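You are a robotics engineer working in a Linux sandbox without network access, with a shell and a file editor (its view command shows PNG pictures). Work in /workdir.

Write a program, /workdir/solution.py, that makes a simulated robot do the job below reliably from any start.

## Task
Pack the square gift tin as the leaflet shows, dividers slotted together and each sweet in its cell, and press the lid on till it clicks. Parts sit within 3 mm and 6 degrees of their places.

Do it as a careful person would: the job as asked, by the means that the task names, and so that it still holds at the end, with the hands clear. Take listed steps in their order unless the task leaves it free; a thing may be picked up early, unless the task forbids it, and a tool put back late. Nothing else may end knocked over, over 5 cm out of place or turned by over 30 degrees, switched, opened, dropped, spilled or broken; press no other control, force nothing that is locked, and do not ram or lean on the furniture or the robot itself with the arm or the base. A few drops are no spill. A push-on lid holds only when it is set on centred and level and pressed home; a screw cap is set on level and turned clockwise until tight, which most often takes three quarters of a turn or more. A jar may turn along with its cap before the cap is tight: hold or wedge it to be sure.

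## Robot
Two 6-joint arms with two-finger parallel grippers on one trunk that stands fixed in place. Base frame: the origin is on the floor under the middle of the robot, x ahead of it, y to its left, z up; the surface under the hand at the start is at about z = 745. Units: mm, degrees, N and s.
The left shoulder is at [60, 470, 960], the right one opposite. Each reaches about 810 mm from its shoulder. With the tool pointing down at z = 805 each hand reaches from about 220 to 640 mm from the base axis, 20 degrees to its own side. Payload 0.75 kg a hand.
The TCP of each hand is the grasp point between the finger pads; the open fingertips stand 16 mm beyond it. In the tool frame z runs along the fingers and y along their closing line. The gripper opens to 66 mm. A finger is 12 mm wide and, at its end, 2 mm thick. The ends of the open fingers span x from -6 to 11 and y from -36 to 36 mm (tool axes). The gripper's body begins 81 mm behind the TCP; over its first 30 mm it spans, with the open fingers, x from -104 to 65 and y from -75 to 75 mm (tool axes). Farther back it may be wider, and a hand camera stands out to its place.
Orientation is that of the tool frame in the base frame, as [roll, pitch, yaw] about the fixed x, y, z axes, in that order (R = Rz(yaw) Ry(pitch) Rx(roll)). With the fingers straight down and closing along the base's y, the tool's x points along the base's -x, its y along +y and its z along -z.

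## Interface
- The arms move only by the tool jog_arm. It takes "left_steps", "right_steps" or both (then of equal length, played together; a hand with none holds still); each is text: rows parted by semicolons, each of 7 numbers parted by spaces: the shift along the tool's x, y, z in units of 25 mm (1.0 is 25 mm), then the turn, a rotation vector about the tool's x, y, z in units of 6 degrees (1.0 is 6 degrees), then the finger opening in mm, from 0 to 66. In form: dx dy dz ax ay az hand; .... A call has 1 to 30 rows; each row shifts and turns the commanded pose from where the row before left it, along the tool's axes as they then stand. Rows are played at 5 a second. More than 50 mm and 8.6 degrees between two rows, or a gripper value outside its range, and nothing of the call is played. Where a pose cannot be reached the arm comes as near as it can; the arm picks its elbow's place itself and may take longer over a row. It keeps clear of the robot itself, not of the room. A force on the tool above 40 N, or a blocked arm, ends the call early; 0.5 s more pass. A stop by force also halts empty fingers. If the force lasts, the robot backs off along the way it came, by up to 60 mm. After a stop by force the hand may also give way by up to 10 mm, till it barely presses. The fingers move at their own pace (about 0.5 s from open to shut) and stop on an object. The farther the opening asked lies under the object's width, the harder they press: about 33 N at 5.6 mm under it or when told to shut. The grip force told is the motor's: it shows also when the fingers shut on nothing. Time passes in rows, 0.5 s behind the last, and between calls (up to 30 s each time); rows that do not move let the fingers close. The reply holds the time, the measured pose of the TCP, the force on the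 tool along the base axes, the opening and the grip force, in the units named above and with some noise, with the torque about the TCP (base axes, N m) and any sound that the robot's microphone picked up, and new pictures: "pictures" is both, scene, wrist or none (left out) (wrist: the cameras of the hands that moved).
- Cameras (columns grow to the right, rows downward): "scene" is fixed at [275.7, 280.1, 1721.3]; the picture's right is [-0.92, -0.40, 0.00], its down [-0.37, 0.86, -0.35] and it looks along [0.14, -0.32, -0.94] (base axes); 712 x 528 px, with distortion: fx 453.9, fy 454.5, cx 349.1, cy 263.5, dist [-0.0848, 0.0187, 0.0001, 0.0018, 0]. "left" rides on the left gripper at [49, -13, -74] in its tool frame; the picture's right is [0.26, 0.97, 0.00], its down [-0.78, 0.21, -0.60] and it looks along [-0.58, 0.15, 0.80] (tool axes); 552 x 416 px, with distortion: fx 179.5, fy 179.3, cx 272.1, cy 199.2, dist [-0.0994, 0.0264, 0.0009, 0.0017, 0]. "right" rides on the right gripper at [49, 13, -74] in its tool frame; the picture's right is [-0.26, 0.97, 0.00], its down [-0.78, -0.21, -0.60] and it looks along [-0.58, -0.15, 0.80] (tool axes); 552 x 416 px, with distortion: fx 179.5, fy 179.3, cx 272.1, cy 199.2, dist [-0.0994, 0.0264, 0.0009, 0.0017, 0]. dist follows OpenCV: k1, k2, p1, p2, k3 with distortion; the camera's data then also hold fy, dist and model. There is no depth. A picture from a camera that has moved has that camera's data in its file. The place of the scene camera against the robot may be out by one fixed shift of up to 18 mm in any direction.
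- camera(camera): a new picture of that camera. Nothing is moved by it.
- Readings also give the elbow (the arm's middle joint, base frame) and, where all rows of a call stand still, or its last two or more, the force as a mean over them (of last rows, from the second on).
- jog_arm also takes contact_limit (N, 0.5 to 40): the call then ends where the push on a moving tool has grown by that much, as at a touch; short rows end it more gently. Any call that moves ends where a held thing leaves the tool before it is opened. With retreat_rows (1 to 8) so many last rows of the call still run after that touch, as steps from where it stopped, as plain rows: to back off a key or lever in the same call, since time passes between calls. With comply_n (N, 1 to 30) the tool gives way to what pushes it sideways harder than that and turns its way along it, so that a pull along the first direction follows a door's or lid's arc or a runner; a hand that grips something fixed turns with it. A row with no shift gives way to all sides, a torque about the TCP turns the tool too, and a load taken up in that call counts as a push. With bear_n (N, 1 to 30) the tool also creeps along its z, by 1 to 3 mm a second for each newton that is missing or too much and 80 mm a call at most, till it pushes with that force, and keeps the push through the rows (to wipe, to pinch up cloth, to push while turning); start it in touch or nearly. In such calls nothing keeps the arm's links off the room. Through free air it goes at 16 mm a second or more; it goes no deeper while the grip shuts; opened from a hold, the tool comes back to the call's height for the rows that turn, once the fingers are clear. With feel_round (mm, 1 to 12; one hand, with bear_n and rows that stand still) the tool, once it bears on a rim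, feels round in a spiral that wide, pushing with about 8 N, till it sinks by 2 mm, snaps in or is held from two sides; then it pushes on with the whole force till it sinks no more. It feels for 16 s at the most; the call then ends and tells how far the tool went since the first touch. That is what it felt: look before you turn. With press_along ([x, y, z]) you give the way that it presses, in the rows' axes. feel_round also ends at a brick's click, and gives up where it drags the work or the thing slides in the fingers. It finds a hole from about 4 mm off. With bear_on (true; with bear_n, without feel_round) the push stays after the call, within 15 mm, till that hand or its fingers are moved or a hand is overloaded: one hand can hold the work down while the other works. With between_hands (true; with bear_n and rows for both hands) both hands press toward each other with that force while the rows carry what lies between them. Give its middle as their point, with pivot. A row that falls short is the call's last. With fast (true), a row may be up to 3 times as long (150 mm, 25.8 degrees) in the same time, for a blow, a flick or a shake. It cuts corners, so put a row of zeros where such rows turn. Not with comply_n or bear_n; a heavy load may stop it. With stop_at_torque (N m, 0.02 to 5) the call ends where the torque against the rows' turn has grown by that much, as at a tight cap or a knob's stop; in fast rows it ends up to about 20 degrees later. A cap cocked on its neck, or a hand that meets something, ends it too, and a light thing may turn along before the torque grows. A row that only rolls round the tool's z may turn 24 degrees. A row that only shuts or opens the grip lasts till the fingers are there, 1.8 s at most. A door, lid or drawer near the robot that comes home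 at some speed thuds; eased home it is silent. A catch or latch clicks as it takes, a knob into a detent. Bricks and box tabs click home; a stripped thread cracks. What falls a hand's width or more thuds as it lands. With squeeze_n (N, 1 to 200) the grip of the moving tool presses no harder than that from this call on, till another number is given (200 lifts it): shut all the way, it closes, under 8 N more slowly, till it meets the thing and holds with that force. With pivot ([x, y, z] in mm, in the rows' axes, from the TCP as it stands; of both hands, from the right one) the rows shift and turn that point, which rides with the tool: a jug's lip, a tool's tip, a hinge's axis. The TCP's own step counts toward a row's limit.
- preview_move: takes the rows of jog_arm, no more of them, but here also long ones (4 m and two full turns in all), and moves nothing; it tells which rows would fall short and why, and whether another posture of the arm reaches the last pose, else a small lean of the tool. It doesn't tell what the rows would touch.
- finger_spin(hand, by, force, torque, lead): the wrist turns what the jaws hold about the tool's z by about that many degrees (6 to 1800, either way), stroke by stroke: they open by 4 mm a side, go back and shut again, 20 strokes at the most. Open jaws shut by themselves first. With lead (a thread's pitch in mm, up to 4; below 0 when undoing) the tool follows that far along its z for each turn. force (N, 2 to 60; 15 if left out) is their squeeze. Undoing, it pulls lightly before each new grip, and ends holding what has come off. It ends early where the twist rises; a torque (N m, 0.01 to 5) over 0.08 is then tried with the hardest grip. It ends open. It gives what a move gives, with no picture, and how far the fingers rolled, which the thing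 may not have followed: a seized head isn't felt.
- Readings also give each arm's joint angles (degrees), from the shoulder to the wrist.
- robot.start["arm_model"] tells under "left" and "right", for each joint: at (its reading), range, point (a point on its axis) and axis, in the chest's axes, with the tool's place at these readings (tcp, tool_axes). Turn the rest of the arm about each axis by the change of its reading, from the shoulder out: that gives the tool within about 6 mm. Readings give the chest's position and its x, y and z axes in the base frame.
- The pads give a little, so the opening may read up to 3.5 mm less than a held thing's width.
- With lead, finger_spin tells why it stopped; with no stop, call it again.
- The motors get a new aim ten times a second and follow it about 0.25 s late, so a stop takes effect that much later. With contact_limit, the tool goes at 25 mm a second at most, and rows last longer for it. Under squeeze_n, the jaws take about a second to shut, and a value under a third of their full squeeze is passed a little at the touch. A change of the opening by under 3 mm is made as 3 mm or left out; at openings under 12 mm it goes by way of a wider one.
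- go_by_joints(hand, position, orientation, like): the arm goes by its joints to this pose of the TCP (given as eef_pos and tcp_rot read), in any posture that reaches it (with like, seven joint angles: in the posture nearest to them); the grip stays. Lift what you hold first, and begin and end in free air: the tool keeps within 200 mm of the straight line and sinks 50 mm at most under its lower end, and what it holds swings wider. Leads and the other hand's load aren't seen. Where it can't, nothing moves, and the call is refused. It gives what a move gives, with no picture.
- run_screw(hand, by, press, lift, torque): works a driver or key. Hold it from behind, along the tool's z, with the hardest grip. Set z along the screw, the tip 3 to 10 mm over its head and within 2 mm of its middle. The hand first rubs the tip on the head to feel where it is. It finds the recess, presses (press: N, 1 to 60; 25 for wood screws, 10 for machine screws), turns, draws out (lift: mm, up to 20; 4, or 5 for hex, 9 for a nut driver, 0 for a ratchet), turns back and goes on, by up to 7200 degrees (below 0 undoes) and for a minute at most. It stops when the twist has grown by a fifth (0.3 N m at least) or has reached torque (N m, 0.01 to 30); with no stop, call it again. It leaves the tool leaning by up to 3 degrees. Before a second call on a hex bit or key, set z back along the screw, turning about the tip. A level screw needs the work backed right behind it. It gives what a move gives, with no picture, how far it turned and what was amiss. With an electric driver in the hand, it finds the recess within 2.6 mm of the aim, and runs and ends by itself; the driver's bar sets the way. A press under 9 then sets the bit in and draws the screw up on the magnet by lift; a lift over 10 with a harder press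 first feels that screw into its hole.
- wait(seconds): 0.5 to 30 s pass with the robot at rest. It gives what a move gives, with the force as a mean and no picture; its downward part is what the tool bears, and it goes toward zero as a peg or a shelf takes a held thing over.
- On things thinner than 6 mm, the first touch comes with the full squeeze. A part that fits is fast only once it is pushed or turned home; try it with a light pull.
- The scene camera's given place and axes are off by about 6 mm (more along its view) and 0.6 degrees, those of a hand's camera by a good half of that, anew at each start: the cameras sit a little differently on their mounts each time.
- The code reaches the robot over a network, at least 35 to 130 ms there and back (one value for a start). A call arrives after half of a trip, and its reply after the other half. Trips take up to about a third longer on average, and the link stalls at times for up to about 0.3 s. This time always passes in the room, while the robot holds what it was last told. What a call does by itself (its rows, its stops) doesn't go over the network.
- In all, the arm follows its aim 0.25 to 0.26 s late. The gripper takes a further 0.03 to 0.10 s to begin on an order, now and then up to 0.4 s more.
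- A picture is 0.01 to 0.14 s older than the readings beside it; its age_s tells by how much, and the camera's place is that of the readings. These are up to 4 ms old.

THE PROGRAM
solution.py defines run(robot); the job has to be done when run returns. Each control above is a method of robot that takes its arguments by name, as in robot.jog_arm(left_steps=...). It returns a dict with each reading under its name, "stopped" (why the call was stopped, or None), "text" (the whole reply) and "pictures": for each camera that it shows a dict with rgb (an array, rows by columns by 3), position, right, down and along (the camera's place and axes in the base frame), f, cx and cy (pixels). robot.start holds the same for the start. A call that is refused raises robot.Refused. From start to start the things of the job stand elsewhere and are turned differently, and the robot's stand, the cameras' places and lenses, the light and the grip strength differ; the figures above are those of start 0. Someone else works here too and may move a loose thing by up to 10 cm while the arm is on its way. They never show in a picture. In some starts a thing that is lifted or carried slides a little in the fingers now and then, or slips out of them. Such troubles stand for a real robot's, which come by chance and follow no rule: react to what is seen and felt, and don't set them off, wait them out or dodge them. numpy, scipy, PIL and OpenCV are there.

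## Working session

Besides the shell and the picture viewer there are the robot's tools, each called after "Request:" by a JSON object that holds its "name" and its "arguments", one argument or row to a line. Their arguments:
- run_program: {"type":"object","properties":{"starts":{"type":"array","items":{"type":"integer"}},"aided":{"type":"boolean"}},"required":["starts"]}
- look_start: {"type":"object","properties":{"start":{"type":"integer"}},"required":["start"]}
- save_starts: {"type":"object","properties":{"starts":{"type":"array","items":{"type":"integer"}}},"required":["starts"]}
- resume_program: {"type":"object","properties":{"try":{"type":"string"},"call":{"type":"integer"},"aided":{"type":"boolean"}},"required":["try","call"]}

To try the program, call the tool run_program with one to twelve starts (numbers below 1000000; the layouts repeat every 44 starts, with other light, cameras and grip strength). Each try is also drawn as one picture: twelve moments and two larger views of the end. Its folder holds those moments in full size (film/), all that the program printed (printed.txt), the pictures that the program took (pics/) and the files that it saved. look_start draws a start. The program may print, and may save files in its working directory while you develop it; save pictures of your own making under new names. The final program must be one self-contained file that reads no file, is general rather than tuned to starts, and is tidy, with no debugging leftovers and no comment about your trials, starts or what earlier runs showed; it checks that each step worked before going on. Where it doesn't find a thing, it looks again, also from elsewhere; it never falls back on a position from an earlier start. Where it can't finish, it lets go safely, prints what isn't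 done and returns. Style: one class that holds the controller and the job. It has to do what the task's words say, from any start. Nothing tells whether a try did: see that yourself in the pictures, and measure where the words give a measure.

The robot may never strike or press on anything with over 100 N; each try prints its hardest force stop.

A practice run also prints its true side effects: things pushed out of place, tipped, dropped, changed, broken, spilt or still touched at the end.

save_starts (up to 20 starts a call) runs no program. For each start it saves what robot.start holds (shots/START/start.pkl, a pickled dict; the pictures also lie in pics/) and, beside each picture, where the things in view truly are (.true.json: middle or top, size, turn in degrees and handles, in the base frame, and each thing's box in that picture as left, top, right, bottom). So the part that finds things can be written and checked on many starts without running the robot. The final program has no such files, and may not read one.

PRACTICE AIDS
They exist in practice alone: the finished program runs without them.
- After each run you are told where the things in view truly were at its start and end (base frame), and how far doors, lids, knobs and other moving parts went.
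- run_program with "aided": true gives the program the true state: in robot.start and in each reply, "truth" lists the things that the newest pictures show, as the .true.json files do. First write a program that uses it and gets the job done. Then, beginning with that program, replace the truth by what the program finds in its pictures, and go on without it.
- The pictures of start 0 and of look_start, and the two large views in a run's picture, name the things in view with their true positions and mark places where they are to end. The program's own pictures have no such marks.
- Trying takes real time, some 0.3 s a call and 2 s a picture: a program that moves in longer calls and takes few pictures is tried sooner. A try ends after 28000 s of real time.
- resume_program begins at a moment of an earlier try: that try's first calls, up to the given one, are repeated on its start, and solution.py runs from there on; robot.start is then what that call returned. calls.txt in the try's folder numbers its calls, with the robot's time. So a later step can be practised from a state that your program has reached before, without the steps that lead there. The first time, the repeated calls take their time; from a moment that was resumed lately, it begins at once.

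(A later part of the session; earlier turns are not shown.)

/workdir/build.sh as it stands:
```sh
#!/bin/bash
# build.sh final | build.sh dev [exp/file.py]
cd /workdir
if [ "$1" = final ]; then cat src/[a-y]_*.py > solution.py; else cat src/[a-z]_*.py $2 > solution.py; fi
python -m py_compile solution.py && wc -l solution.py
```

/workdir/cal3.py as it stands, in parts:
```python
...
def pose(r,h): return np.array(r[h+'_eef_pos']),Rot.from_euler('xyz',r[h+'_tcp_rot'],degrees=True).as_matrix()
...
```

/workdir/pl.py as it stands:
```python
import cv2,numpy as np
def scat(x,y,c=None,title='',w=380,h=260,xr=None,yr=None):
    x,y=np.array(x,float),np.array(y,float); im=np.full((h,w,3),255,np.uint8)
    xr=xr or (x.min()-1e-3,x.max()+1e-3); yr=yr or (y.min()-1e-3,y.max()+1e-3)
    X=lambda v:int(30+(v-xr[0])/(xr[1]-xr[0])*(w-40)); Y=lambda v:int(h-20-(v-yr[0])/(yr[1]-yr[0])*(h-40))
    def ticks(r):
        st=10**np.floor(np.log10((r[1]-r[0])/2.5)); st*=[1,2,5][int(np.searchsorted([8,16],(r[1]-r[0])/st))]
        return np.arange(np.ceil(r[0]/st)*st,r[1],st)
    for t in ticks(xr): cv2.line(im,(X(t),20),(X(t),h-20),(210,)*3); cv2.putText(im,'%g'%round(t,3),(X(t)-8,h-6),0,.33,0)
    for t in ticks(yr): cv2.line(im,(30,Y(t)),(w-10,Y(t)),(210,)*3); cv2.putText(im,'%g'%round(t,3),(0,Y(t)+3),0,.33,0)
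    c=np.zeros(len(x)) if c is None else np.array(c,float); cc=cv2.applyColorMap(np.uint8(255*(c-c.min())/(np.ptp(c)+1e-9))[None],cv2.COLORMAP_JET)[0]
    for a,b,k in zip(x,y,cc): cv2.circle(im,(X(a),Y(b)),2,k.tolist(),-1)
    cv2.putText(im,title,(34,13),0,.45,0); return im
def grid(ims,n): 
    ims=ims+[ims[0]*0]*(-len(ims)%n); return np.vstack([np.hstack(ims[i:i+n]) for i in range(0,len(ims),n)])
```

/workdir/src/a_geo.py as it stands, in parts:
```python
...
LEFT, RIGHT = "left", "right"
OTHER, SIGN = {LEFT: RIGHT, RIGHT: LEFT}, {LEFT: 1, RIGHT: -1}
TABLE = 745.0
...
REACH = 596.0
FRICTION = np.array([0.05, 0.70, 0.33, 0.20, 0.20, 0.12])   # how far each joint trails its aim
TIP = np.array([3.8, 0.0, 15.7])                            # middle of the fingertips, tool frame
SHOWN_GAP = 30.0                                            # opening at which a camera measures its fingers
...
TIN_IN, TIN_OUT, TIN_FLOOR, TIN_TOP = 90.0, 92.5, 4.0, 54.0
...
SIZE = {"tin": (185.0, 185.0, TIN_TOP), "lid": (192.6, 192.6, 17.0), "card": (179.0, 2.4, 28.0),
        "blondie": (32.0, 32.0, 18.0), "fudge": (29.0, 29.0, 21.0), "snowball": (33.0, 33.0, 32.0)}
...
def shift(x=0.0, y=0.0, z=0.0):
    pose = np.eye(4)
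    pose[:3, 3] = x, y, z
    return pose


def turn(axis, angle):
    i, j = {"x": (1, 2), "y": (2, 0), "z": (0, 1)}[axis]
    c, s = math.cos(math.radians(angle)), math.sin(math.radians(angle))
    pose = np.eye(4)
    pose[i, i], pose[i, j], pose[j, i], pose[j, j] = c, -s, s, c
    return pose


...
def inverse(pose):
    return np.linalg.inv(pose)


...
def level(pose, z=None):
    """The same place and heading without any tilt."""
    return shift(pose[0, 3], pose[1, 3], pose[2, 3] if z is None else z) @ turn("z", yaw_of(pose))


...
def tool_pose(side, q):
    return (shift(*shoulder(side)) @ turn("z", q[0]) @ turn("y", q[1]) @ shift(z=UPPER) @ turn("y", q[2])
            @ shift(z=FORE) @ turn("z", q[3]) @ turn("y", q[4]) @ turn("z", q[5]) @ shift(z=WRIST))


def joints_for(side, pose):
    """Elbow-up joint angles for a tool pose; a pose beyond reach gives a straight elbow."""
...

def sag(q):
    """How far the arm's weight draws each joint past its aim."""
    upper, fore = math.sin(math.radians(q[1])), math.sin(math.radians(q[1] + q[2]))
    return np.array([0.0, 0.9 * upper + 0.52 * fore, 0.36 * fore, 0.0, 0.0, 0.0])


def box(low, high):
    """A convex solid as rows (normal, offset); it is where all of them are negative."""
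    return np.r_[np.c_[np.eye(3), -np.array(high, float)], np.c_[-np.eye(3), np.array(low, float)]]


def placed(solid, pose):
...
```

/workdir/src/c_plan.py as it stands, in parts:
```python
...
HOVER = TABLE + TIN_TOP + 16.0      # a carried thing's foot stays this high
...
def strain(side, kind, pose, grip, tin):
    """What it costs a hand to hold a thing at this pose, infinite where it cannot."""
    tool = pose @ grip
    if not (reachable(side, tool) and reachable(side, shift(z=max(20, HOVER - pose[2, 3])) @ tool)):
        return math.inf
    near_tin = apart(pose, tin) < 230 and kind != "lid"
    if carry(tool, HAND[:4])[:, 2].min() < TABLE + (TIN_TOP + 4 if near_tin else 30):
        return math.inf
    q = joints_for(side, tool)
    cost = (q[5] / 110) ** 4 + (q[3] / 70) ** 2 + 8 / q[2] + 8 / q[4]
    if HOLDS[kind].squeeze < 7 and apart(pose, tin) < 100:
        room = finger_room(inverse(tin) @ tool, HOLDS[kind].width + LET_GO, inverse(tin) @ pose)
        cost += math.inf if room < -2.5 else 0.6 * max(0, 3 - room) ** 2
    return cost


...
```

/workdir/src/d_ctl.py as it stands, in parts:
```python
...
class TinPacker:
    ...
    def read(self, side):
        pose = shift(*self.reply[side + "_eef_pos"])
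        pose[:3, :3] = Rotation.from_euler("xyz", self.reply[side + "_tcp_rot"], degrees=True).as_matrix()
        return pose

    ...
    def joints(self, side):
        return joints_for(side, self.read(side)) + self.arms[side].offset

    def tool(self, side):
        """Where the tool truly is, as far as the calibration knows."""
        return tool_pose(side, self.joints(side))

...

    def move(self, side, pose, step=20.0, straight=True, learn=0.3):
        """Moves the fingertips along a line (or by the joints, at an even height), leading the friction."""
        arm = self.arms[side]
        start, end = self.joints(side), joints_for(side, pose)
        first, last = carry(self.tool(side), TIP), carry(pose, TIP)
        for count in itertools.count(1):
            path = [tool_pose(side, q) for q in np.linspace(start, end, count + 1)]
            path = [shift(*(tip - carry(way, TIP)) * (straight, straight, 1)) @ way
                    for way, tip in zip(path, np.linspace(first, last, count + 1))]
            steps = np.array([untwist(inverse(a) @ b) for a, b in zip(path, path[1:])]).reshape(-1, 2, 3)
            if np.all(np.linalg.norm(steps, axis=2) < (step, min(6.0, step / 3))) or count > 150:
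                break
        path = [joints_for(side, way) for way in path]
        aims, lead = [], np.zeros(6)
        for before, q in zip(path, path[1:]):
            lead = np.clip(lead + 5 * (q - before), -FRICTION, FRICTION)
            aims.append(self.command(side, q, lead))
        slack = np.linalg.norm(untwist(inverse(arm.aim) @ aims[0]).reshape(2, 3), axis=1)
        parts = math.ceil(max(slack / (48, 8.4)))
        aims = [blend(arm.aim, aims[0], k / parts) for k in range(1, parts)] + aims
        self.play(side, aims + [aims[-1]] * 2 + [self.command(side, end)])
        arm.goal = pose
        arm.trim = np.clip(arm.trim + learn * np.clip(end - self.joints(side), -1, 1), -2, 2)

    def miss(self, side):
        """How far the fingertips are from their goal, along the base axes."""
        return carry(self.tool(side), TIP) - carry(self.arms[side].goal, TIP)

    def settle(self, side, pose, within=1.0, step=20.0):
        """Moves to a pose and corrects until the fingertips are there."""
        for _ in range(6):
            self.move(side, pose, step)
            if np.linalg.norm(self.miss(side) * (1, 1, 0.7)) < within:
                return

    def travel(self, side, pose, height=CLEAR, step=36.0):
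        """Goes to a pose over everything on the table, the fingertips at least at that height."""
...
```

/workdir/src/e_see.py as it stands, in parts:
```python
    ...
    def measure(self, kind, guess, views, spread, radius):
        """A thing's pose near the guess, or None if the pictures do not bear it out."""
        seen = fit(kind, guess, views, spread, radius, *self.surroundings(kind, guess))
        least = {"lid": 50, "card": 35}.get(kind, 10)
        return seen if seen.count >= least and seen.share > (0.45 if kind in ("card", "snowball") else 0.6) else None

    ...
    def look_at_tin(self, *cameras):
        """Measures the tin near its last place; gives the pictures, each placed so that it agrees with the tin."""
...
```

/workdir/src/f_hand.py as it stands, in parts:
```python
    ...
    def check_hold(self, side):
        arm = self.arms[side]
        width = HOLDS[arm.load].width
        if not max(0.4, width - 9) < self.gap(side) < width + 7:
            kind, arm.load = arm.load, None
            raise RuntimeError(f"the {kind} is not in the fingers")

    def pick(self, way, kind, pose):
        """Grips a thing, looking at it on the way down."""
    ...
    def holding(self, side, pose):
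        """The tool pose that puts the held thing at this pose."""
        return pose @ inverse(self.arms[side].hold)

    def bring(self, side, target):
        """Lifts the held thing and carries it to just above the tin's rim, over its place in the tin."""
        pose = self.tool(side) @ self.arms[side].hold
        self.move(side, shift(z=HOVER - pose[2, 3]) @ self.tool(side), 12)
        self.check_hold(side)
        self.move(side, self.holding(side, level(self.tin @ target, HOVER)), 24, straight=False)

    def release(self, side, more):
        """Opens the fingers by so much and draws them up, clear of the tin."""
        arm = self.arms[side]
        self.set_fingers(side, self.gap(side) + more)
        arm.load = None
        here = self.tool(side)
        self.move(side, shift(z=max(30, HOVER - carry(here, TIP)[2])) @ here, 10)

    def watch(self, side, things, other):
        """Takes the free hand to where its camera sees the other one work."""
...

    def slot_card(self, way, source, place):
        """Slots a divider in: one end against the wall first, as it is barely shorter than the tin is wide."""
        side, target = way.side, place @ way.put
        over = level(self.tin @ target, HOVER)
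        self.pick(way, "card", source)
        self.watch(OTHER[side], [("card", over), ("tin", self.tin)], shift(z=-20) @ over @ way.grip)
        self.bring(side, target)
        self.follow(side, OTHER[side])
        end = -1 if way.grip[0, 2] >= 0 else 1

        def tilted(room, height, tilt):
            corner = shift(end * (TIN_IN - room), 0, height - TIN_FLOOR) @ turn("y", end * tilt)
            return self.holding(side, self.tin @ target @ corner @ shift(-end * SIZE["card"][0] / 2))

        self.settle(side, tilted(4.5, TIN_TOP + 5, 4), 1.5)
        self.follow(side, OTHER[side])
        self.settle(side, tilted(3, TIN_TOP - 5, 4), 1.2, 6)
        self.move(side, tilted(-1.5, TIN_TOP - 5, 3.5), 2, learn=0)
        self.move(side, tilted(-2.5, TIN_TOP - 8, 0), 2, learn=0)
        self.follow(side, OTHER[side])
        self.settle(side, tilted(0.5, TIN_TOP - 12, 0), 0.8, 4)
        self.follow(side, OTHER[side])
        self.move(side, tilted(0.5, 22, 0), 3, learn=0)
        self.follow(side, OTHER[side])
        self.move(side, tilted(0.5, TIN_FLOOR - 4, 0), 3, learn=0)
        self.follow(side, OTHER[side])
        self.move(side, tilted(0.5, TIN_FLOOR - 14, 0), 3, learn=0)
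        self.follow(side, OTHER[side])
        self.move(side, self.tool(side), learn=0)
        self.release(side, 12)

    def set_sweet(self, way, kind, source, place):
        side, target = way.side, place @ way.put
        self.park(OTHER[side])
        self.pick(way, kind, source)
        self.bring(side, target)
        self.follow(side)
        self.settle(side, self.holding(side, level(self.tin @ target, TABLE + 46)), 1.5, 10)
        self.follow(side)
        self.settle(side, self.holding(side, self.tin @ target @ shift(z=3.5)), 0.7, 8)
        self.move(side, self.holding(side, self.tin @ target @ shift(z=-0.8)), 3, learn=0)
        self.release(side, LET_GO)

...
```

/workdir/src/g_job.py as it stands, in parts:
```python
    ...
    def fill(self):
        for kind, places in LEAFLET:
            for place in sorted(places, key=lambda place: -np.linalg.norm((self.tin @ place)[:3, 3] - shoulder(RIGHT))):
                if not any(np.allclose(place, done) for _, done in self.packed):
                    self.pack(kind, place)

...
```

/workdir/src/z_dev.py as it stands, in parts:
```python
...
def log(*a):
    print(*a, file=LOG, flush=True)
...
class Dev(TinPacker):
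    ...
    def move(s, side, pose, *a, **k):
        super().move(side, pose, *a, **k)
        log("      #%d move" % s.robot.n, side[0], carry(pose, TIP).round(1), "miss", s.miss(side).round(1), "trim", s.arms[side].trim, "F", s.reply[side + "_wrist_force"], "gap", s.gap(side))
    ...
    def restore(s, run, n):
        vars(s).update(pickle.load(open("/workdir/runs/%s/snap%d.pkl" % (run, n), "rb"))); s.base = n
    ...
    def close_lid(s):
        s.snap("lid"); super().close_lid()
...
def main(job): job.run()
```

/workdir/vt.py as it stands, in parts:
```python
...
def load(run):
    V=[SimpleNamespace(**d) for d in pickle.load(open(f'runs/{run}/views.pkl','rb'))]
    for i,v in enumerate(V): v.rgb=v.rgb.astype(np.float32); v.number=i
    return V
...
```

View /workdir/v/a.png

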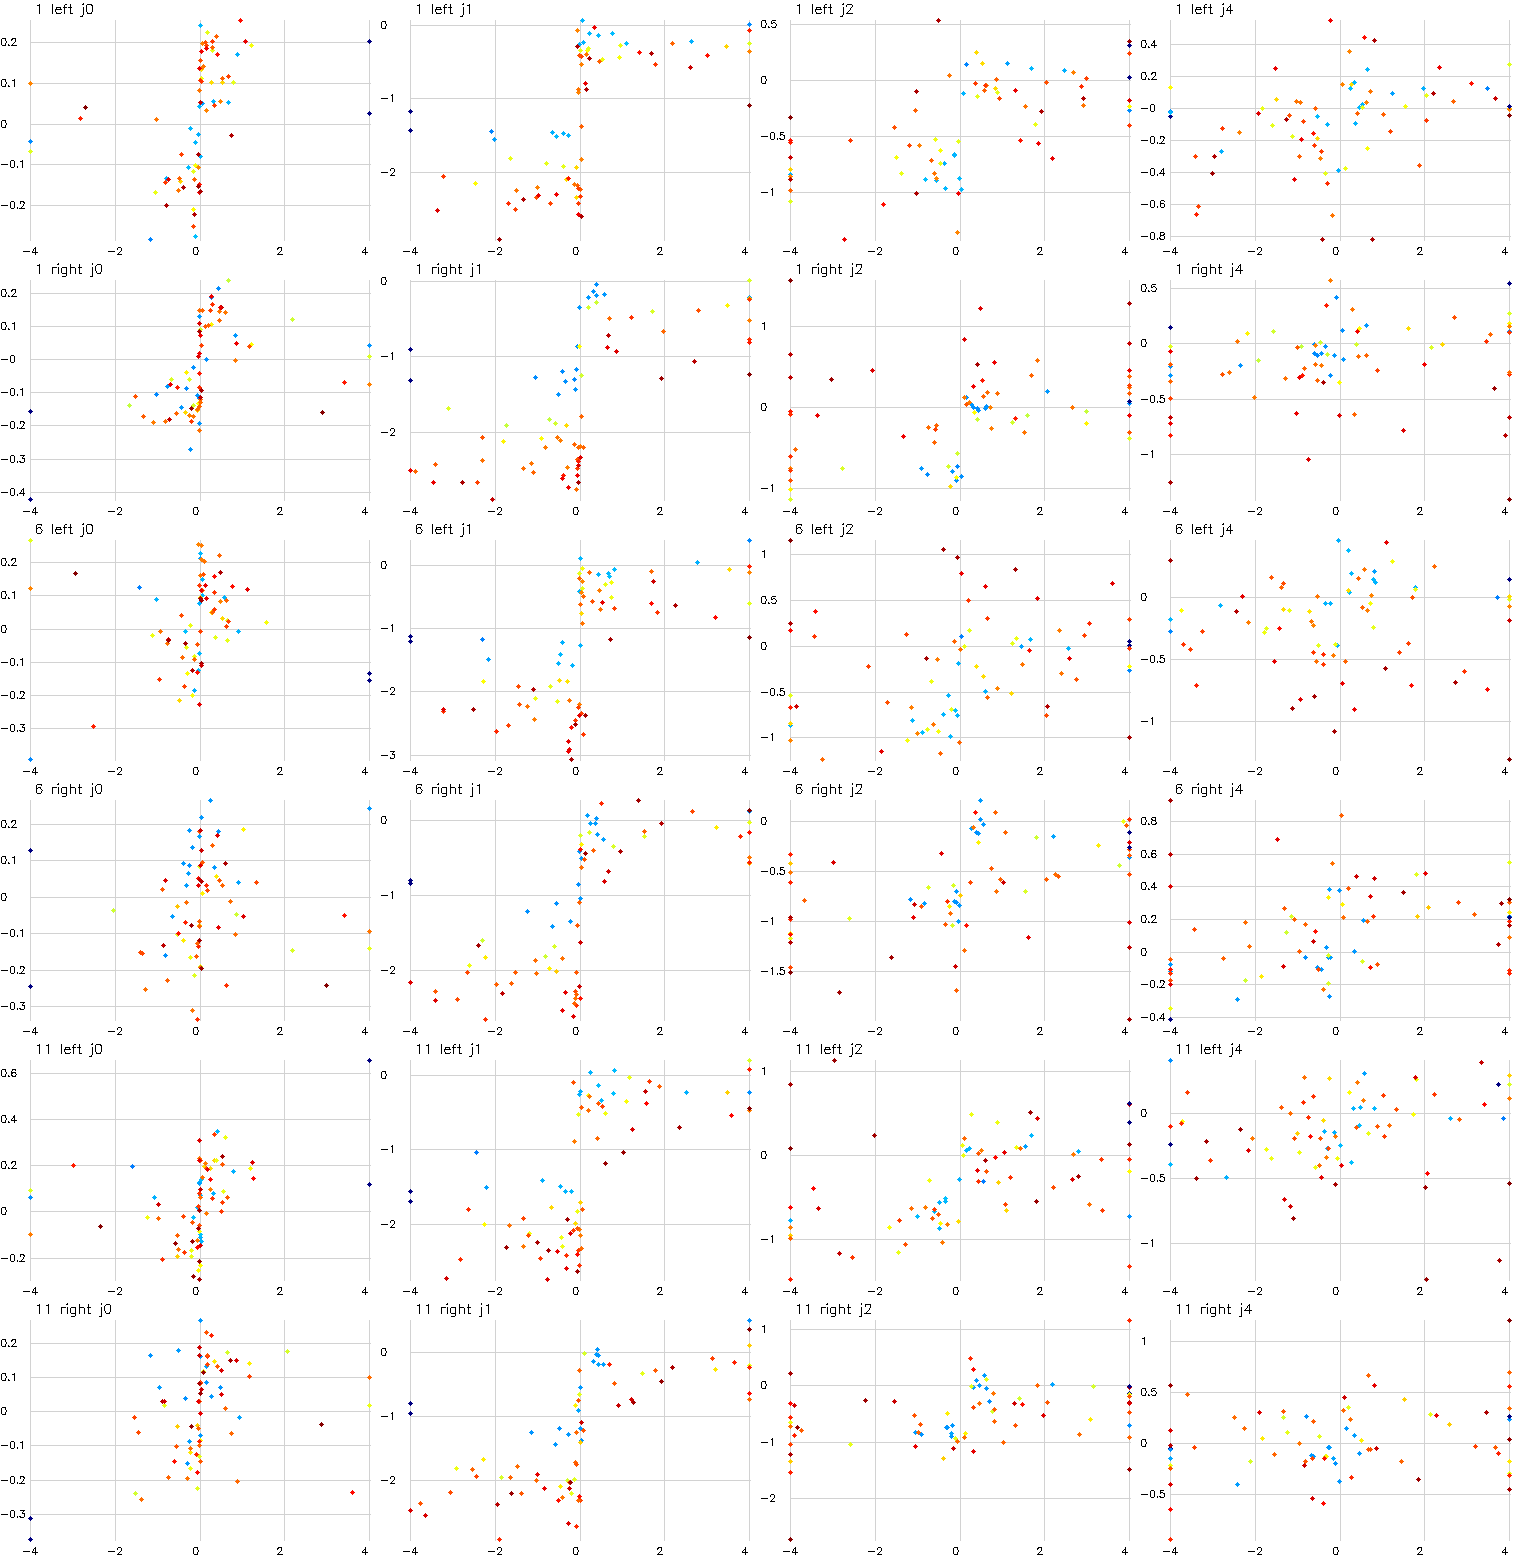

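```bash
cd /workdir && cat > fr4.py <<'E'
import pickle,sys
from pl import *
exec(open('src/a_geo.py').read())
np.set_printoptions(suppress=True,linewidth=200,precision=3)
D=[]
for k,(s,side) in enumerate(itertools.product((1,6,11),(LEFT,RIGHT))):
    for x in pickle.load(open(f'runs/012_start{s}/plays.pkl','rb')):
        if x['side']==side and np.abs(x['q1']-x['q0'])[0]<4:
            x['k']=k; T=tool_pose(side,x['q1'])@shift(*TIP)
            def d(q):
                U=tool_pose(side,q)@shift(*TIP); return np.r_[U[:3,3]-T[:3,3],Rotation.from_matrix(U[:3,:3]@T[:3,:3].T).as_rotvec(degrees=True)]
            x['J']=np.array([d(x['q1']+.01*e)/.01 for e in np.eye(6)]).T; D.append(x)
def res(p):
    out=[]
    for x in D:
        q=x['q0'].copy(); u,f=np.sin(np.radians([x['q1'][1],x['q1'][1]+x['q1'][2]])); w=np.sin(np.radians(x['q1'][[1,2,4]].sum()))
        sg=np.array([0,p[0]*u+p[1]*f+p[10]*w,p[2]*f+p[11]*w,0,p[12]*w,0]); fr=p[3:9]+np.array([0,p[9],p[13],0,0,0])*sg
        for a in x['aims']: q=np.clip(q,a+sg-fr,a+sg+fr)
        out.append(x['J']@(x['q1']-q))
    return np.array(out)
p0=np.r_[.9,.52,.36,FRICTION,0,0,0,0,0]; W=np.array([1,1,1,4,4,4])
print(res(p0).std(0),np.abs(res(p0)).max(0))
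r=least_squares(lambda p:np.r_[(res(p)*W).ravel(),(p-p0)*3],p0,loss='soft_l1',diff_step=1e-2,x_scale=.1,max_nfev=25); print(r.x); R=res(r.x); print(R.std(0),np.abs(R).max(0))
print('lag1',[np.corrcoef(R[1:,i],R[:-1,i])[0,1].round(2) for i in range(6)])
size=[np.linalg.norm((x['J']@(x['q1']-x['q0']))[:3]) for x in D]
ims=[scat(np.arange(len(R)),R[:,i],size,'res%d'%i,w=1500,h=200) for i in range(6)]
cv2.imwrite('v/a.png',grid(ims,1))
E
python fr4.py
```

```text
[1.027 1.133 2.921 0.279 0.166 0.144] [3.776 3.412 9.914 0.963 0.548 0.405]
[ 0.786  0.61   0.513  0.114  0.115  0.587  0.164  0.13   0.12   0.64   0.324 -0.131  0.078 -0.539]
[0.885 0.848 1.77  0.16  0.142 0.14 ] [3.566 3.049 9.308 0.969 0.481 0.368]
lag1 [np.float64(0.19), np.float64(0.2), np.float64(0.11), np.float64(0.05), np.float64(0.1), np.float64(0.05)]
```

View /workdir/v/a.png

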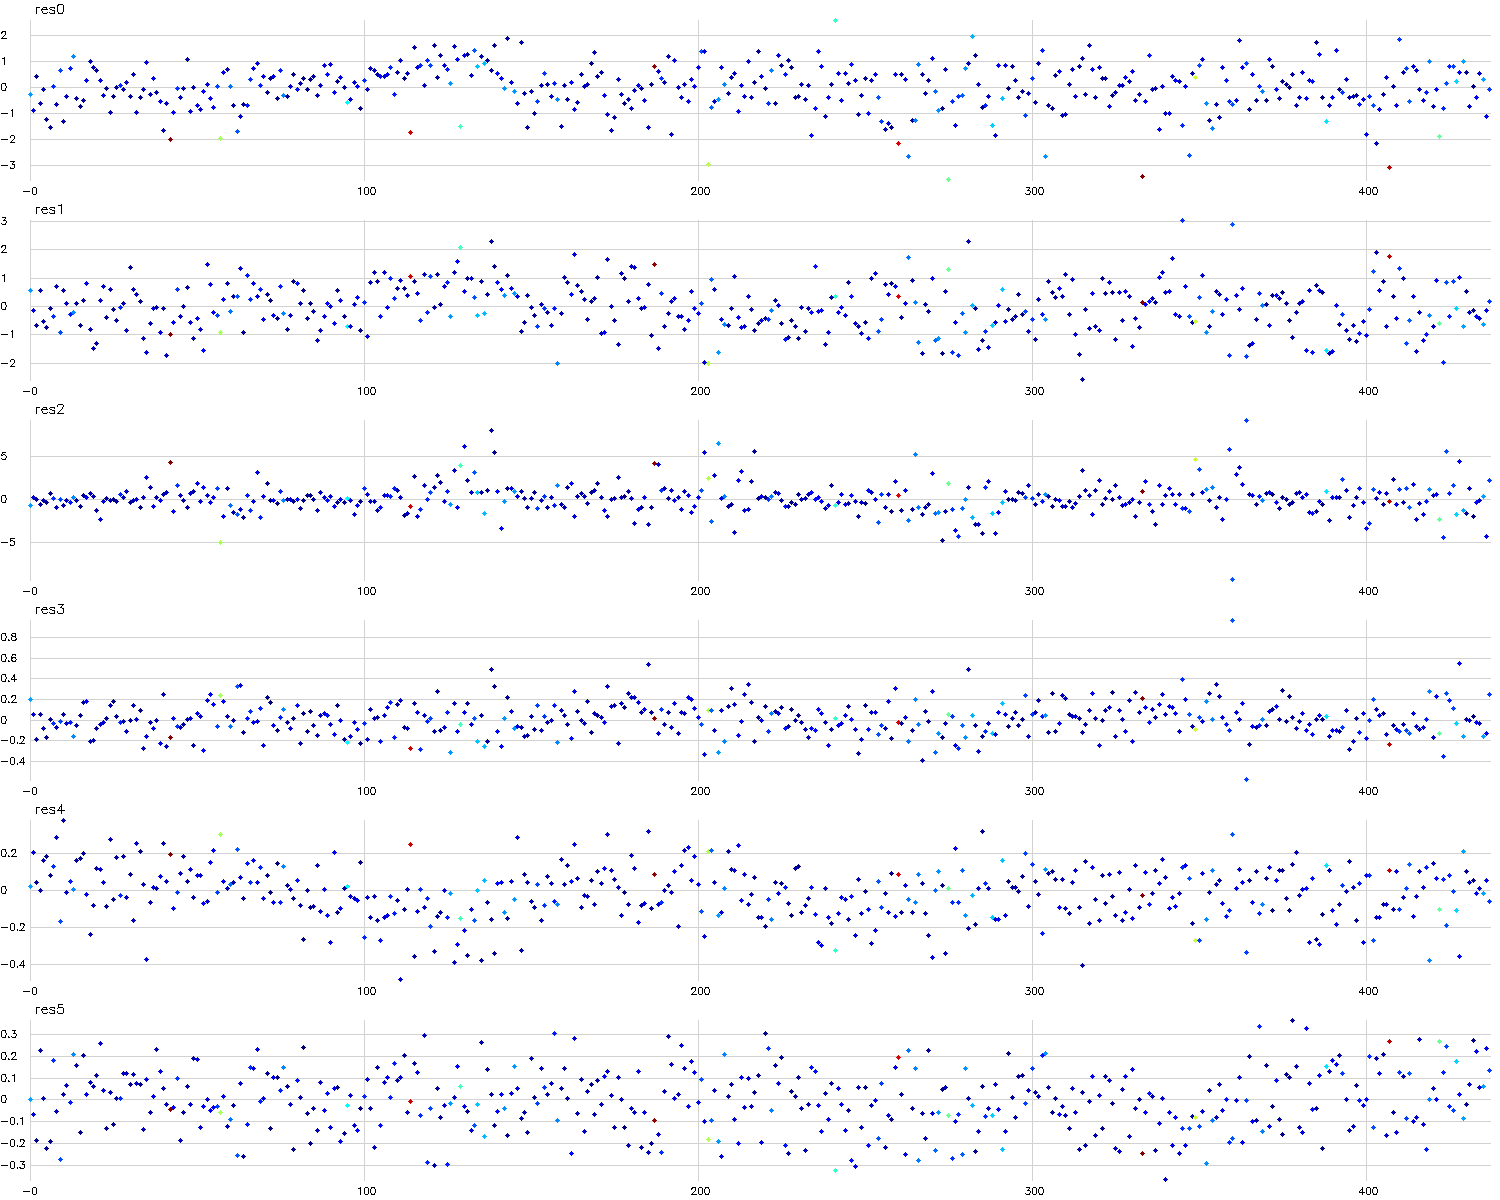

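```bash
cd /workdir && cat >> fr4.py <<'E'
Q=np.array([x['q1'] for x in D]); dQ=Q-np.array([x['q0'] for x in D]); RJ=np.array([np.linalg.solve(x['J'],e) for x,e in zip(D,R)])
ims=[scat(Q[:,2],R[:,2],size,'z res vs elbow'),scat(Q[:,2],np.hypot(R[:,0],R[:,1]),size,'xy res vs elbow')]
for j in (0,1,2,4): ims.append(scat(np.clip(dQ[:,j],-5,5),RJ[:,j],Q[:,2],'res vs travel j%d'%j))
ims.append(scat(RJ[:,2],RJ[:,1],Q[:,2],'j1 vs j2')); ims.append(scat(RJ[:-1,2],RJ[1:,2],Q[1:,2],'j2 lag'))
ims.append(scat([x['dt']-.2*len(x['aims']) for x in D],R[:,2],Q[:,2],'dt'))
cv2.imwrite('v/a.png',grid(ims,3))
E
sed -i 's/^r=least_squares.*; print(r.x); R=res(r.x)/R=res(np.array([0.786,0.61,0.513,0.114,0.115,0.587,0.164,0.13,0.12,0.64,0.324,-0.131,0.078,-0.539]))/' fr4.py; python fr4.py
```

```text
[1.027 1.133 2.921 0.279 0.166 0.144] [3.776 3.412 9.914 0.963 0.548 0.405]
[0.885 0.848 1.77  0.16  0.142 0.14 ] [3.569 3.045 9.303 0.968 0.481 0.368]
lag1 [np.float64(0.19), np.float64(0.2), np.float64(0.11), np.float64(0.05), np.float64(0.1), np.float64(0.05)]
```

View /workdir/v/a.png

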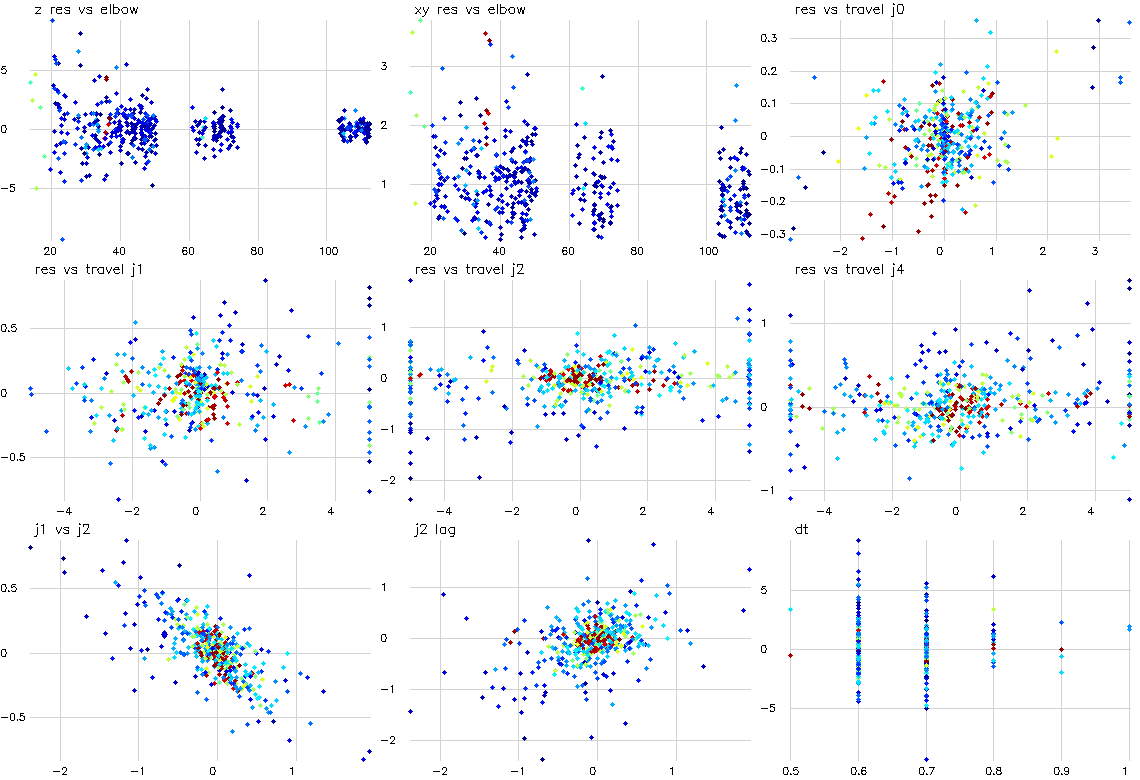

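```bash
cd /workdir && python - <<'E'
def sub(p,a,b):
    s=open(p).read(); assert s.count(a)==1,(p,a,s.count(a)); open(p,'w').write(s.replace(a,b))
open('ed.py','w').write('''def sub(p,a,b):
    p='/workdir/src/'+p+'.py'; s=open(p).read(); assert s.count(a)==1,(p,a,s.count(a)); open(p,'w').write(s.replace(a,b))
def fn(p,name,new):
    """replace a whole def"""
    import re
    p='/workdir/src/'+p+'.py'; L=open(p).read().split('\\n')
    i=[k for k,l in enumerate(L) if re.match(r'( {4})?def %s\\('%name,l)]; assert len(i)==1,(name,i); i=i[0]
    ind=len(L[i])-len(L[i].lstrip()); j=i+1
    while j<len(L) and (not L[j].strip() or len(L[j])-len(L[j].lstrip())>ind): j+=1
    k=j
    while not L[j-1].strip(): j-=1
    open(p,'w').write('\\n'.join(L[:i]+(new.strip('\\n').split('\\n')+L[j:] if new else L[k:])))
''')
E
python - <<'E'
from ed import *
sub('a_geo','''FRICTION = np.array([0.05, 0.70, 0.33, 0.20, 0.20, 0.12])   # how far each joint trails its aim
''','')
fn('a_geo','sag','''
def sag(q):
    """How far the arm's weight draws each joint past its aim."""
    upper, fore, hand = np.sin(np.radians(np.cumsum(q[[1, 2, 4]])))
    return np.array([0, 0.79 * upper + 0.61 * fore + 0.32 * hand, 0.51 * fore - 0.13 * hand, 0, 0.08 * hand, 0])


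def friction(q):
    """How far each joint trails its aim while it moves."""
    return np.array([0.11, 0.11 + 0.64 * abs(sag(q)[1]), 0.33, 0.16, 0.13, 0.12])
''')
sub('d_ctl','lead = np.clip(lead + 5 * (q - before), -FRICTION, FRICTION)','lead = np.clip(lead + 8 * (q - before), -friction(q), friction(q))')
sub('d_ctl','straight=True, learn=0.3','straight=True, learn=0.12')
sub('d_ctl','''        start, end = self.joints(side), joints_for(side, pose)
''','''        start, end = self.joints(side), joints_for(side, pose)
        if end[2] < 12:
            raise RuntimeError(f"the {side} arm does not reach that far")
''')
fn('d_ctl','settle','''
    def settle(self, side, pose, within=1.0, step=20.0):
        """Moves to a pose and corrects until the fingertips are there."""
        for attempt in range(8):
            self.move(side, pose, step, learn=0.3 if attempt else 0.12)
            if np.linalg.norm(self.miss(side) * (1, 1, 0.5)) < within + 0.06 * attempt:
                return
''')
sub('c_plan','8 / q[2] + 8 / q[4]','4 * (30 / q[2]) ** 3 + 8 / q[4]')
fn('e_see','follow','''
    def follow(self, side, spread, *watcher):
        """Measures the tin, and how the held thing sits in the fingers; gives its pose."""
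        arm = self.arms[side]
        self.check_hold(side)
        views = self.look_at_tin(side, *watcher)
        seen = self.measure(arm.load, views[0].tool @ arm.hold, views, spread, 14)
        if not seen:
            raise RuntimeError(f"the {arm.load} does not show in the fingers")
        arm.hold = inverse(views[0].tool) @ seen.pose
        return seen.pose
''')
fn('f_hand','slot_card','''
    def slot_card(self, way, source, place):
        """Slots a divider in: one end against the wall first, as it is barely shorter than the tin is wide."""
        side, target = way.side, place @ way.put
        over = level(self.tin @ target, HOVER)
        self.pick(way, "card", source)
        self.watch(OTHER[side], [("card", over), ("tin", self.tin)], shift(z=-20) @ over @ way.grip)
        self.bring(side, target)
        free, inside = (4, 1, 2, 3, 4, 1.5), (0.3, 1, 2, 2, 3, 1)
        self.follow(side, free, OTHER[side])
        end = -1 if way.grip[0, 2] >= 0 else 1

        def tilted(room, height, tilt):
            corner = shift(end * (TIN_IN - room), 0, height - TIN_FLOOR) @ turn("y", end * tilt)
            return self.holding(side, self.tin @ target @ corner @ shift(-end * SIZE["card"][0] / 2))

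        self.settle(side, tilted(4.5, TIN_TOP + 5, 4), 1.5)
        self.follow(side, free, OTHER[side])
        self.settle(side, tilted(3.5, TIN_TOP - 6, 4), 1.2, 6)
        self.move(side, tilted(-1, TIN_TOP - 7, 4), 2, learn=0)
        self.move(side, tilted(-3, TIN_TOP - 18, 4), 2, learn=0)
        self.follow(side, inside, OTHER[side])
        self.settle(side, tilted(0.5, TIN_TOP - 16, 0), 0.8, 4)
        self.follow(side, inside, OTHER[side])
        self.move(side, tilted(0.5, 22, 0), 3, learn=0)
        self.follow(side, inside, OTHER[side])
        self.move(side, tilted(0.5, TIN_FLOOR - 4, 0), 3, learn=0)
        self.follow(side, inside, OTHER[side])
        self.move(side, tilted(0.5, TIN_FLOOR - 9, 0), 3, learn=0)
        self.follow(side, inside, OTHER[side])
        self.move(side, self.tool(side), learn=0)
        self.release(side, 12)
''')
sub('f_hand','''        self.follow(side)
        self.settle(side, self.holding(side, level(self.tin @ target, TABLE + 46)), 1.5, 10)
        self.follow(side)
''','''        self.follow(side, (2, 1, 1, 1.5, 2, 3))
        self.settle(side, self.holding(side, level(self.tin @ target, TABLE + 46)), 1.5, 10)
        self.follow(side, (2, 1, 1, 1.5, 2, 3))
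''')
E
cat > rs.sh <<'E'
#!/bin/bash
# rs.sh RUN N [code]
cd /workdir; printf 'def main(j):\n    j.restore("%s", %s)\n    %s\n' $1 $2 "${3:-j.fill(); j.close_lid()}" > exp/resume.py; ./build.sh dev exp/resume.py
E
chmod +x rs.sh
./rs.sh 011_start0 185 "j.arms[LEFT].trim*=0; j.arms[RIGHT].trim*=0; j.fill(); j.close_lid()"
```

```text
1351 solution.py
```

Request:
{"name": "resume_program", "arguments": {
  "try": "011_start0",
  "call": 185,
  "aided": true
}}

```text
start 0: the program ran to its end; ended at 402 s after 50 calls; force stops 0; side effects: none; picture: runs/013_start0/film.png
truly, at the start (base frame, mm): square gift tin middle [523.0, 1.0, 772.0], turned -34.0 degrees; card divider middle [297.0, 256.0, 767.0], turned -70.0 degrees; card divider middle [334.0, 270.0, 767.0], turned -70.0 degrees; card divider middle [372.0, 284.0, 767.0], turned -70.0 degrees; card divider middle [410.0, 297.0, 767.0], turned -70.0 degrees; pecan fudge square middle [360.0, -211.0, 762.0], turned -101.0 degrees; pecan fudge square middle [417.0, -307.0, 762.0], turned -94.0 degrees; pecan fudge square middle [488.0, -220.0, 762.0], turned -87.0 degrees; pecan fudge square middle [478.0, -340.0, 762.0], turned -101.0 degrees; snowball cookie middle [355.0, -271.0, 765.0], turned -94.0 degrees; snowball cookie middle [422.0, -244.0, 765.0], turned -87.0 degrees; snowball cookie middle [483.0, -280.0, 765.0], turned -101.0 degrees; snowball cookie middle [544.0, -317.0, 765.0], turned -94.0 degrees; blondie square middle [351.0, -330.0, 758.0], turned -87.0 degrees; blondie square middle [549.0, -253.0, 758.0], turned -101.0 degrees; square tin lid middle [565.0, 267.0, 767.0], turned -93.0 degrees
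truly, at the end (base frame, mm): square gift tin middle [388.0, -40.0, 772.0], turned -12.0 degrees; card divider middle [395.0, -11.0, 763.0], turned -12.0 degrees; card divider middle [382.0, -69.0, 763.0], turned -12.0 degrees; card divider middle [418.0, -47.0, 763.0], turned -102.0 degrees; card divider middle [409.0, 297.0, 767.0], turned -70.0 degrees; pecan fudge square middle [360.0, -211.0, 762.0], turned -101.0 degrees; pecan fudge square middle [417.0, -307.0, 762.0], turned -94.0 degrees; pecan fudge square middle [488.0, -220.0, 762.0], turned -87.0 degrees; pecan fudge square middle [478.0, -340.0, 762.0], turned -101.0 degrees; snowball cookie middle [355.0, -271.0, 765.0], turned -94.0 degrees; snowball cookie middle [422.0, -244.0, 765.0], turned -87.0 degrees; snowball cookie middle [483.0, -280.0, 765.0], turned -101.0 degrees; snowball cookie middle [544.0, -317.0, 765.0], turned -94.0 degrees; blondie square middle [351.0, -330.0, 758.0], turned -87.0 degrees; blondie square middle [549.0, -253.0, 758.0], turned -101.0 degrees; square tin lid middle [565.0, 267.0, 767.0], turned -93.0 degrees
Traceback (most recent call last):
  File "solution.py", line 1343, in run
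    try: main(job)
         ~~~~^^^^^
  File "solution.py", line 1351, in main
    j.arms[LEFT].trim*=0; j.arms[RIGHT].trim*=0; j.fill(); j.close_lid()
                                                 ~~~~~~^^
  File "solution.py", line 1263, in fill
    self.pack(kind, place)
    ~~~~~~~~~^^^^^^^^^^^^^
  File "solution.py", line 1320, in pack
    s.snap((kind, place[:3, 3])); super().pack(kind, place)
                                  ~~~~~~~~~~~~^^^^^^^^^^^^^
  File "solution.py", line 1249, in pack
    self.slot_card(way, thing.pose, place)
    ~~~~~~~~~~~~~~^^^^^^^^^^^^^^^^^^^^^^^^
  File "solution.py", line 1123, in slot_card
    self.pick(way, "card", source)
    ~~~~~~~~~^^^^^^^^^^^^^^^^^^^^^
  File "solution.py", line 1076, in pick
    self.travel(side, shift(z=top + (55 if kind == "card" else 30)) @ pose @ way.grip)
    ~~~~~~~~~~~^^^^^^^^^^^^^^^^^^^^^^^^^^^^^^^^^^^^^^^^^^^^^^^^^^^^^^^^^^^^^^^^^^^^^^^
  File "solution.py", line 861, in travel
    self.move(side, shift(z=rise) @ here)
    ~~~~~~~~~^^^^^^^^^^^^^^^^^^^^^^^^^^^^
  File "solution.py", line 1301, in move
    super().move(side, pose, *a, **k)
    ~~~~~~~~~~~~^^^^^^^^^^^^^^^^^^^^^
  File "solution.py", line 824, in move
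    raise RuntimeError(f"the {side} arm does not reach that far")
RuntimeError: the left arm does not reach that far
calls 50 sim 402 real 76
```

```bash
cd /workdir && cat > lg.sh <<'E'
#!/bin/bash
# compact log
grep -v -E "fit tin|learn " /workdir/runs/$1/log.txt | sed -E 's/ trim \[[^]]*\]//; s/  +/ /g; s/\[ /[/g; s/ \]/]/g'
E
chmod +x lg.sh; ./lg.sh 013_start0 | head -70
```

```text
SNAP 187 ('card', array([-30., 0., 4.])) t 342
 plan left card [367. 279.] [406. -32.] cost 5.2 lean -12 roll 0 yaw -70 -> -101
 #3 fingers l (48,) {} 48.2 0.1
 #4 move l [372. -54. 845.] miss [1.1 -2.1 1.8] F [2.8, -4.5, 0.0] gap 48.2
 #5 move l [366.7 278.6 845.] miss [2.4 0. -0.5] F [2.1, -1.1, -0.9] gap 48.2
 #6 move l [366.7 278.6 836.] miss [0.6 -0.5 -0.] F [-0.2, 0.7, -1.2] gap 48.2
 fit card [0] at [366.5 279.5 753.] -70.6 d [-0.9 0.1 -0. -0. 0. -0.4] n 56 0.95
 #8 fingers l (18.4,) {} 18.2 0.0
 #9 move l [366.5 279.5 788.] miss [-0.6 0.6 -0.3] F [-1.2, 1.1, 0.9] gap 18.2
 fit card [1] at [366.8 279.7 753.] -70.5 d [-0.1 0.4 -0. 0. 0. 0.1] n 46 0.81
 #11 move l [366.8 279.7 767.] miss [1.3 0.1 -1.1] F [2.0, -0.1, -0.7] gap 18.2
 #12 move l [366.8 279.7 767.] miss [0.8 -0.1 -0.9] F [3.3, -0.6, -1.3] gap 18.2
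 #13 fingers l (0, 200) {} 1.5 33.9
 #13 fingers r (0,) {} 0.0 25.1
 #14 move r [317.3 -230.3 878.1] miss [-0.2 0.5 -0.8] F [2.1, 0.6, 0.4] gap 0.0
 #15 move l [367.4 279.2 828.2] miss [-1.4 0.2 0.5] F [-1.4, 0.6, -0.8] gap 1.5
 #16 move l [405.8 -33. 828.2] miss [-0.8 -2.5 0.1] F [3.1, -3.0, 0.9] gap 1.5
 fit card [2, 3] at [405.3 -36.8 815.4] -101.4 d [0.8 0.2 0.2 0.3 1.3 0.4] n 63 0.86
 follow card in tin [-29.11 4.08 70.3] [0.16 1.28 89.78] tip [-0.29 -0.16 13.08]
 #19 move l [406.3 -35.5 823.4] miss [1.5 -0.2 -1.1] F [3.0, -3.7, -0.8] gap 1.5
 #20 move l [406.3 -35.5 823.4] miss [0.1 0. -0.] F [1.5, -1.5, -0.5] gap 1.5
 fit card [4, 5] at [407.1 -35. 810.1] -101.6 d [-3.2 0. -0.3 -0.1 -0.5 -0.3] n 69 0.92
 follow card in tin [-30.5 1.9 65.01] [-0.03 -4.46 89.71] tip [3.07 -0.16 13.35]
 #23 move l [405.8 -37.8 812.8] miss [1.2 -0.6 0.1] F [-0.5, 0.6, -1.2] gap 1.5
 #24 move l [405.8 -37.8 812.8] miss [0.7 0.1 -1.8] F [-0.5, 0.4, -2.0] gap 1.5
 #25 move l [406.7 -33.4 811.8] miss [-0.7 -0.9 -1.7] F [4.4, -4.8, -1.5] gap 1.5
 #26 move l [407.1 -31.5 800.8] miss [-0.3 -2.2 2.] F [2.1, -2.9, -0.5] gap 1.5
 fit card [6, 7] at [407.4 -33.1 790.2] -101.5 d [0. -0.1 0.7 -0.1 -0.8 -0.] n 60 0.90
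 follow card in tin [-30.39 -0.21 45.08] [0.16 -5.09 89.86] tip [3.25 -0.03 12.56]
 #29 move l [406.3 -36.4 795.7] miss [2.4 -0.7 7.7] F [-5.8, 8.9, -0.3] gap 1.5
 #30 move l [406.3 -36.4 795.7] miss [0.2 0.9 0.5] F [-0.9, 2.0, -0.3] gap 1.5
 #31 move l [406.3 -36.4 795.7] miss [1.3 -0.9 -1.] F [3.0, -3.9, -0.6] gap 1.5
 #32 move l [406.3 -36.4 795.7] miss [0.2 0.5 -2.6] F [-1.1, 1.9, -1.4] gap 1.5
 #33 move l [406.3 -36.4 795.7] miss [-0.1 -0.5 -0.6] F [0.4, 0.1, -2.2] gap 1.5
 fit card [8, 9] at [407. -35.3 782.7] -101.3 d [0. 0. -0.2 0.1 -0. 0.1] n 57 0.97
 follow card in tin [-30.13 -0.65 37.56] [0.25 0.05 90.39] tip [3.22 -0.06 12.75]
 #36 move l [406. -39.1 779.9] miss [0.5 -0.2 -0.4] F [1.1, -1.6, -0.5] gap 1.5
 fit card [10, 11] at [406.6 -37.5 767.5] -101.7 d [0. -0.3 0.6 0.1 0.1 -0.1] n 46 0.90
 follow card in tin [-30.27 -0.5 22.31] [-0.07 0.07 90.26] tip [3.19 0.21 12.13]
 #39 move l [405.8 -41.1 757.3] miss [1.5 -2.9 3.6] F [5.5, -7.2, 3.1] gap 1.5
 fit card [12, 13] at [407.5 -42.7 748.5] -102.4 d [-0. -0.3 -0.4 -0.2 1.1 -0.1] n 36 0.90
 follow card in tin [-31.07 -0.31 3.31] [-0.01 0.5 90.14] tip [2.96 0.45 12.62]
 #42 move l [406.2 -45.8 752.8] miss [3.6 -3. 8.] F [2.6, -2.3, 6.2] gap 1.5
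 fit card [14, 15] at [410. -47.5 747.5] -102.4 d [-0. -0.1 -0.6 -0.2 0.9 0.1] n 36 0.92
 follow card in tin [-31.67 -0.25 2.51] [0.23 0.64 90.33] tip [2.76 0.51 13.3]
 #45 move l [409.8 -48.8 760.8] miss [1.2 -1.9 4.6] F [-5.4, 8.5, 1.8] gap 1.5
 #46 fingers l (13.5,) {} 13.5 0.0
 #47 move l [411.8 -52.5 815.] miss [0.8 -2.3 7.2] F [-6.8, 7.1, -0.9] gap 13.5
 fit card [16, 17] at [411.7 -50.6 746.5] -102.9 d [0.1 1.7 -2.7 0.6 -2.2 -0.1] n 77 0.91
 OFFSET card [-30. 0. 4.] [0.13 1.68 -2.72 0.62 -2.2 -0.09]
SNAP 234 ('card', array([30., 0., 4.])) t 400
 plan left card [404. 293.] [352. -37.] cost 2.7 lean -8 roll 0 yaw -70 -> -103
 #50 fingers l (48,) {} 47.5 0.1
Traceback (most recent call last):
 File "solution.py", line 1343, in run
 try: main(job)
 ~~~~^^^^^
 File "solution.py", line 1351, in main
 j.arms[LEFT].trim*=0; j.arms[RIGHT].trim*=0; j.fill(); j.close_lid()
 ~~~~~~^^
 File "solution.py", line 1263, in fill
 self.pack(kind, place)
 ~~~~~~~~~^^^^^^^^^^^^^
 File "solution.py", line 1320, in pack
 s.snap((kind, place[:3, 3])); super().pack(kind, place)
 ~~~~~~~~~~~~^^^^^^^^^^^^^
 File "solution.py", line 1249, in pack
 self.slot_card(way, thing.pose, place)
 ~~~~~~~~~~~~~~^^^^^^^^^^^^^^^^^^^^^^^^
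 File "solution.py", line 1123, in slot_card
```

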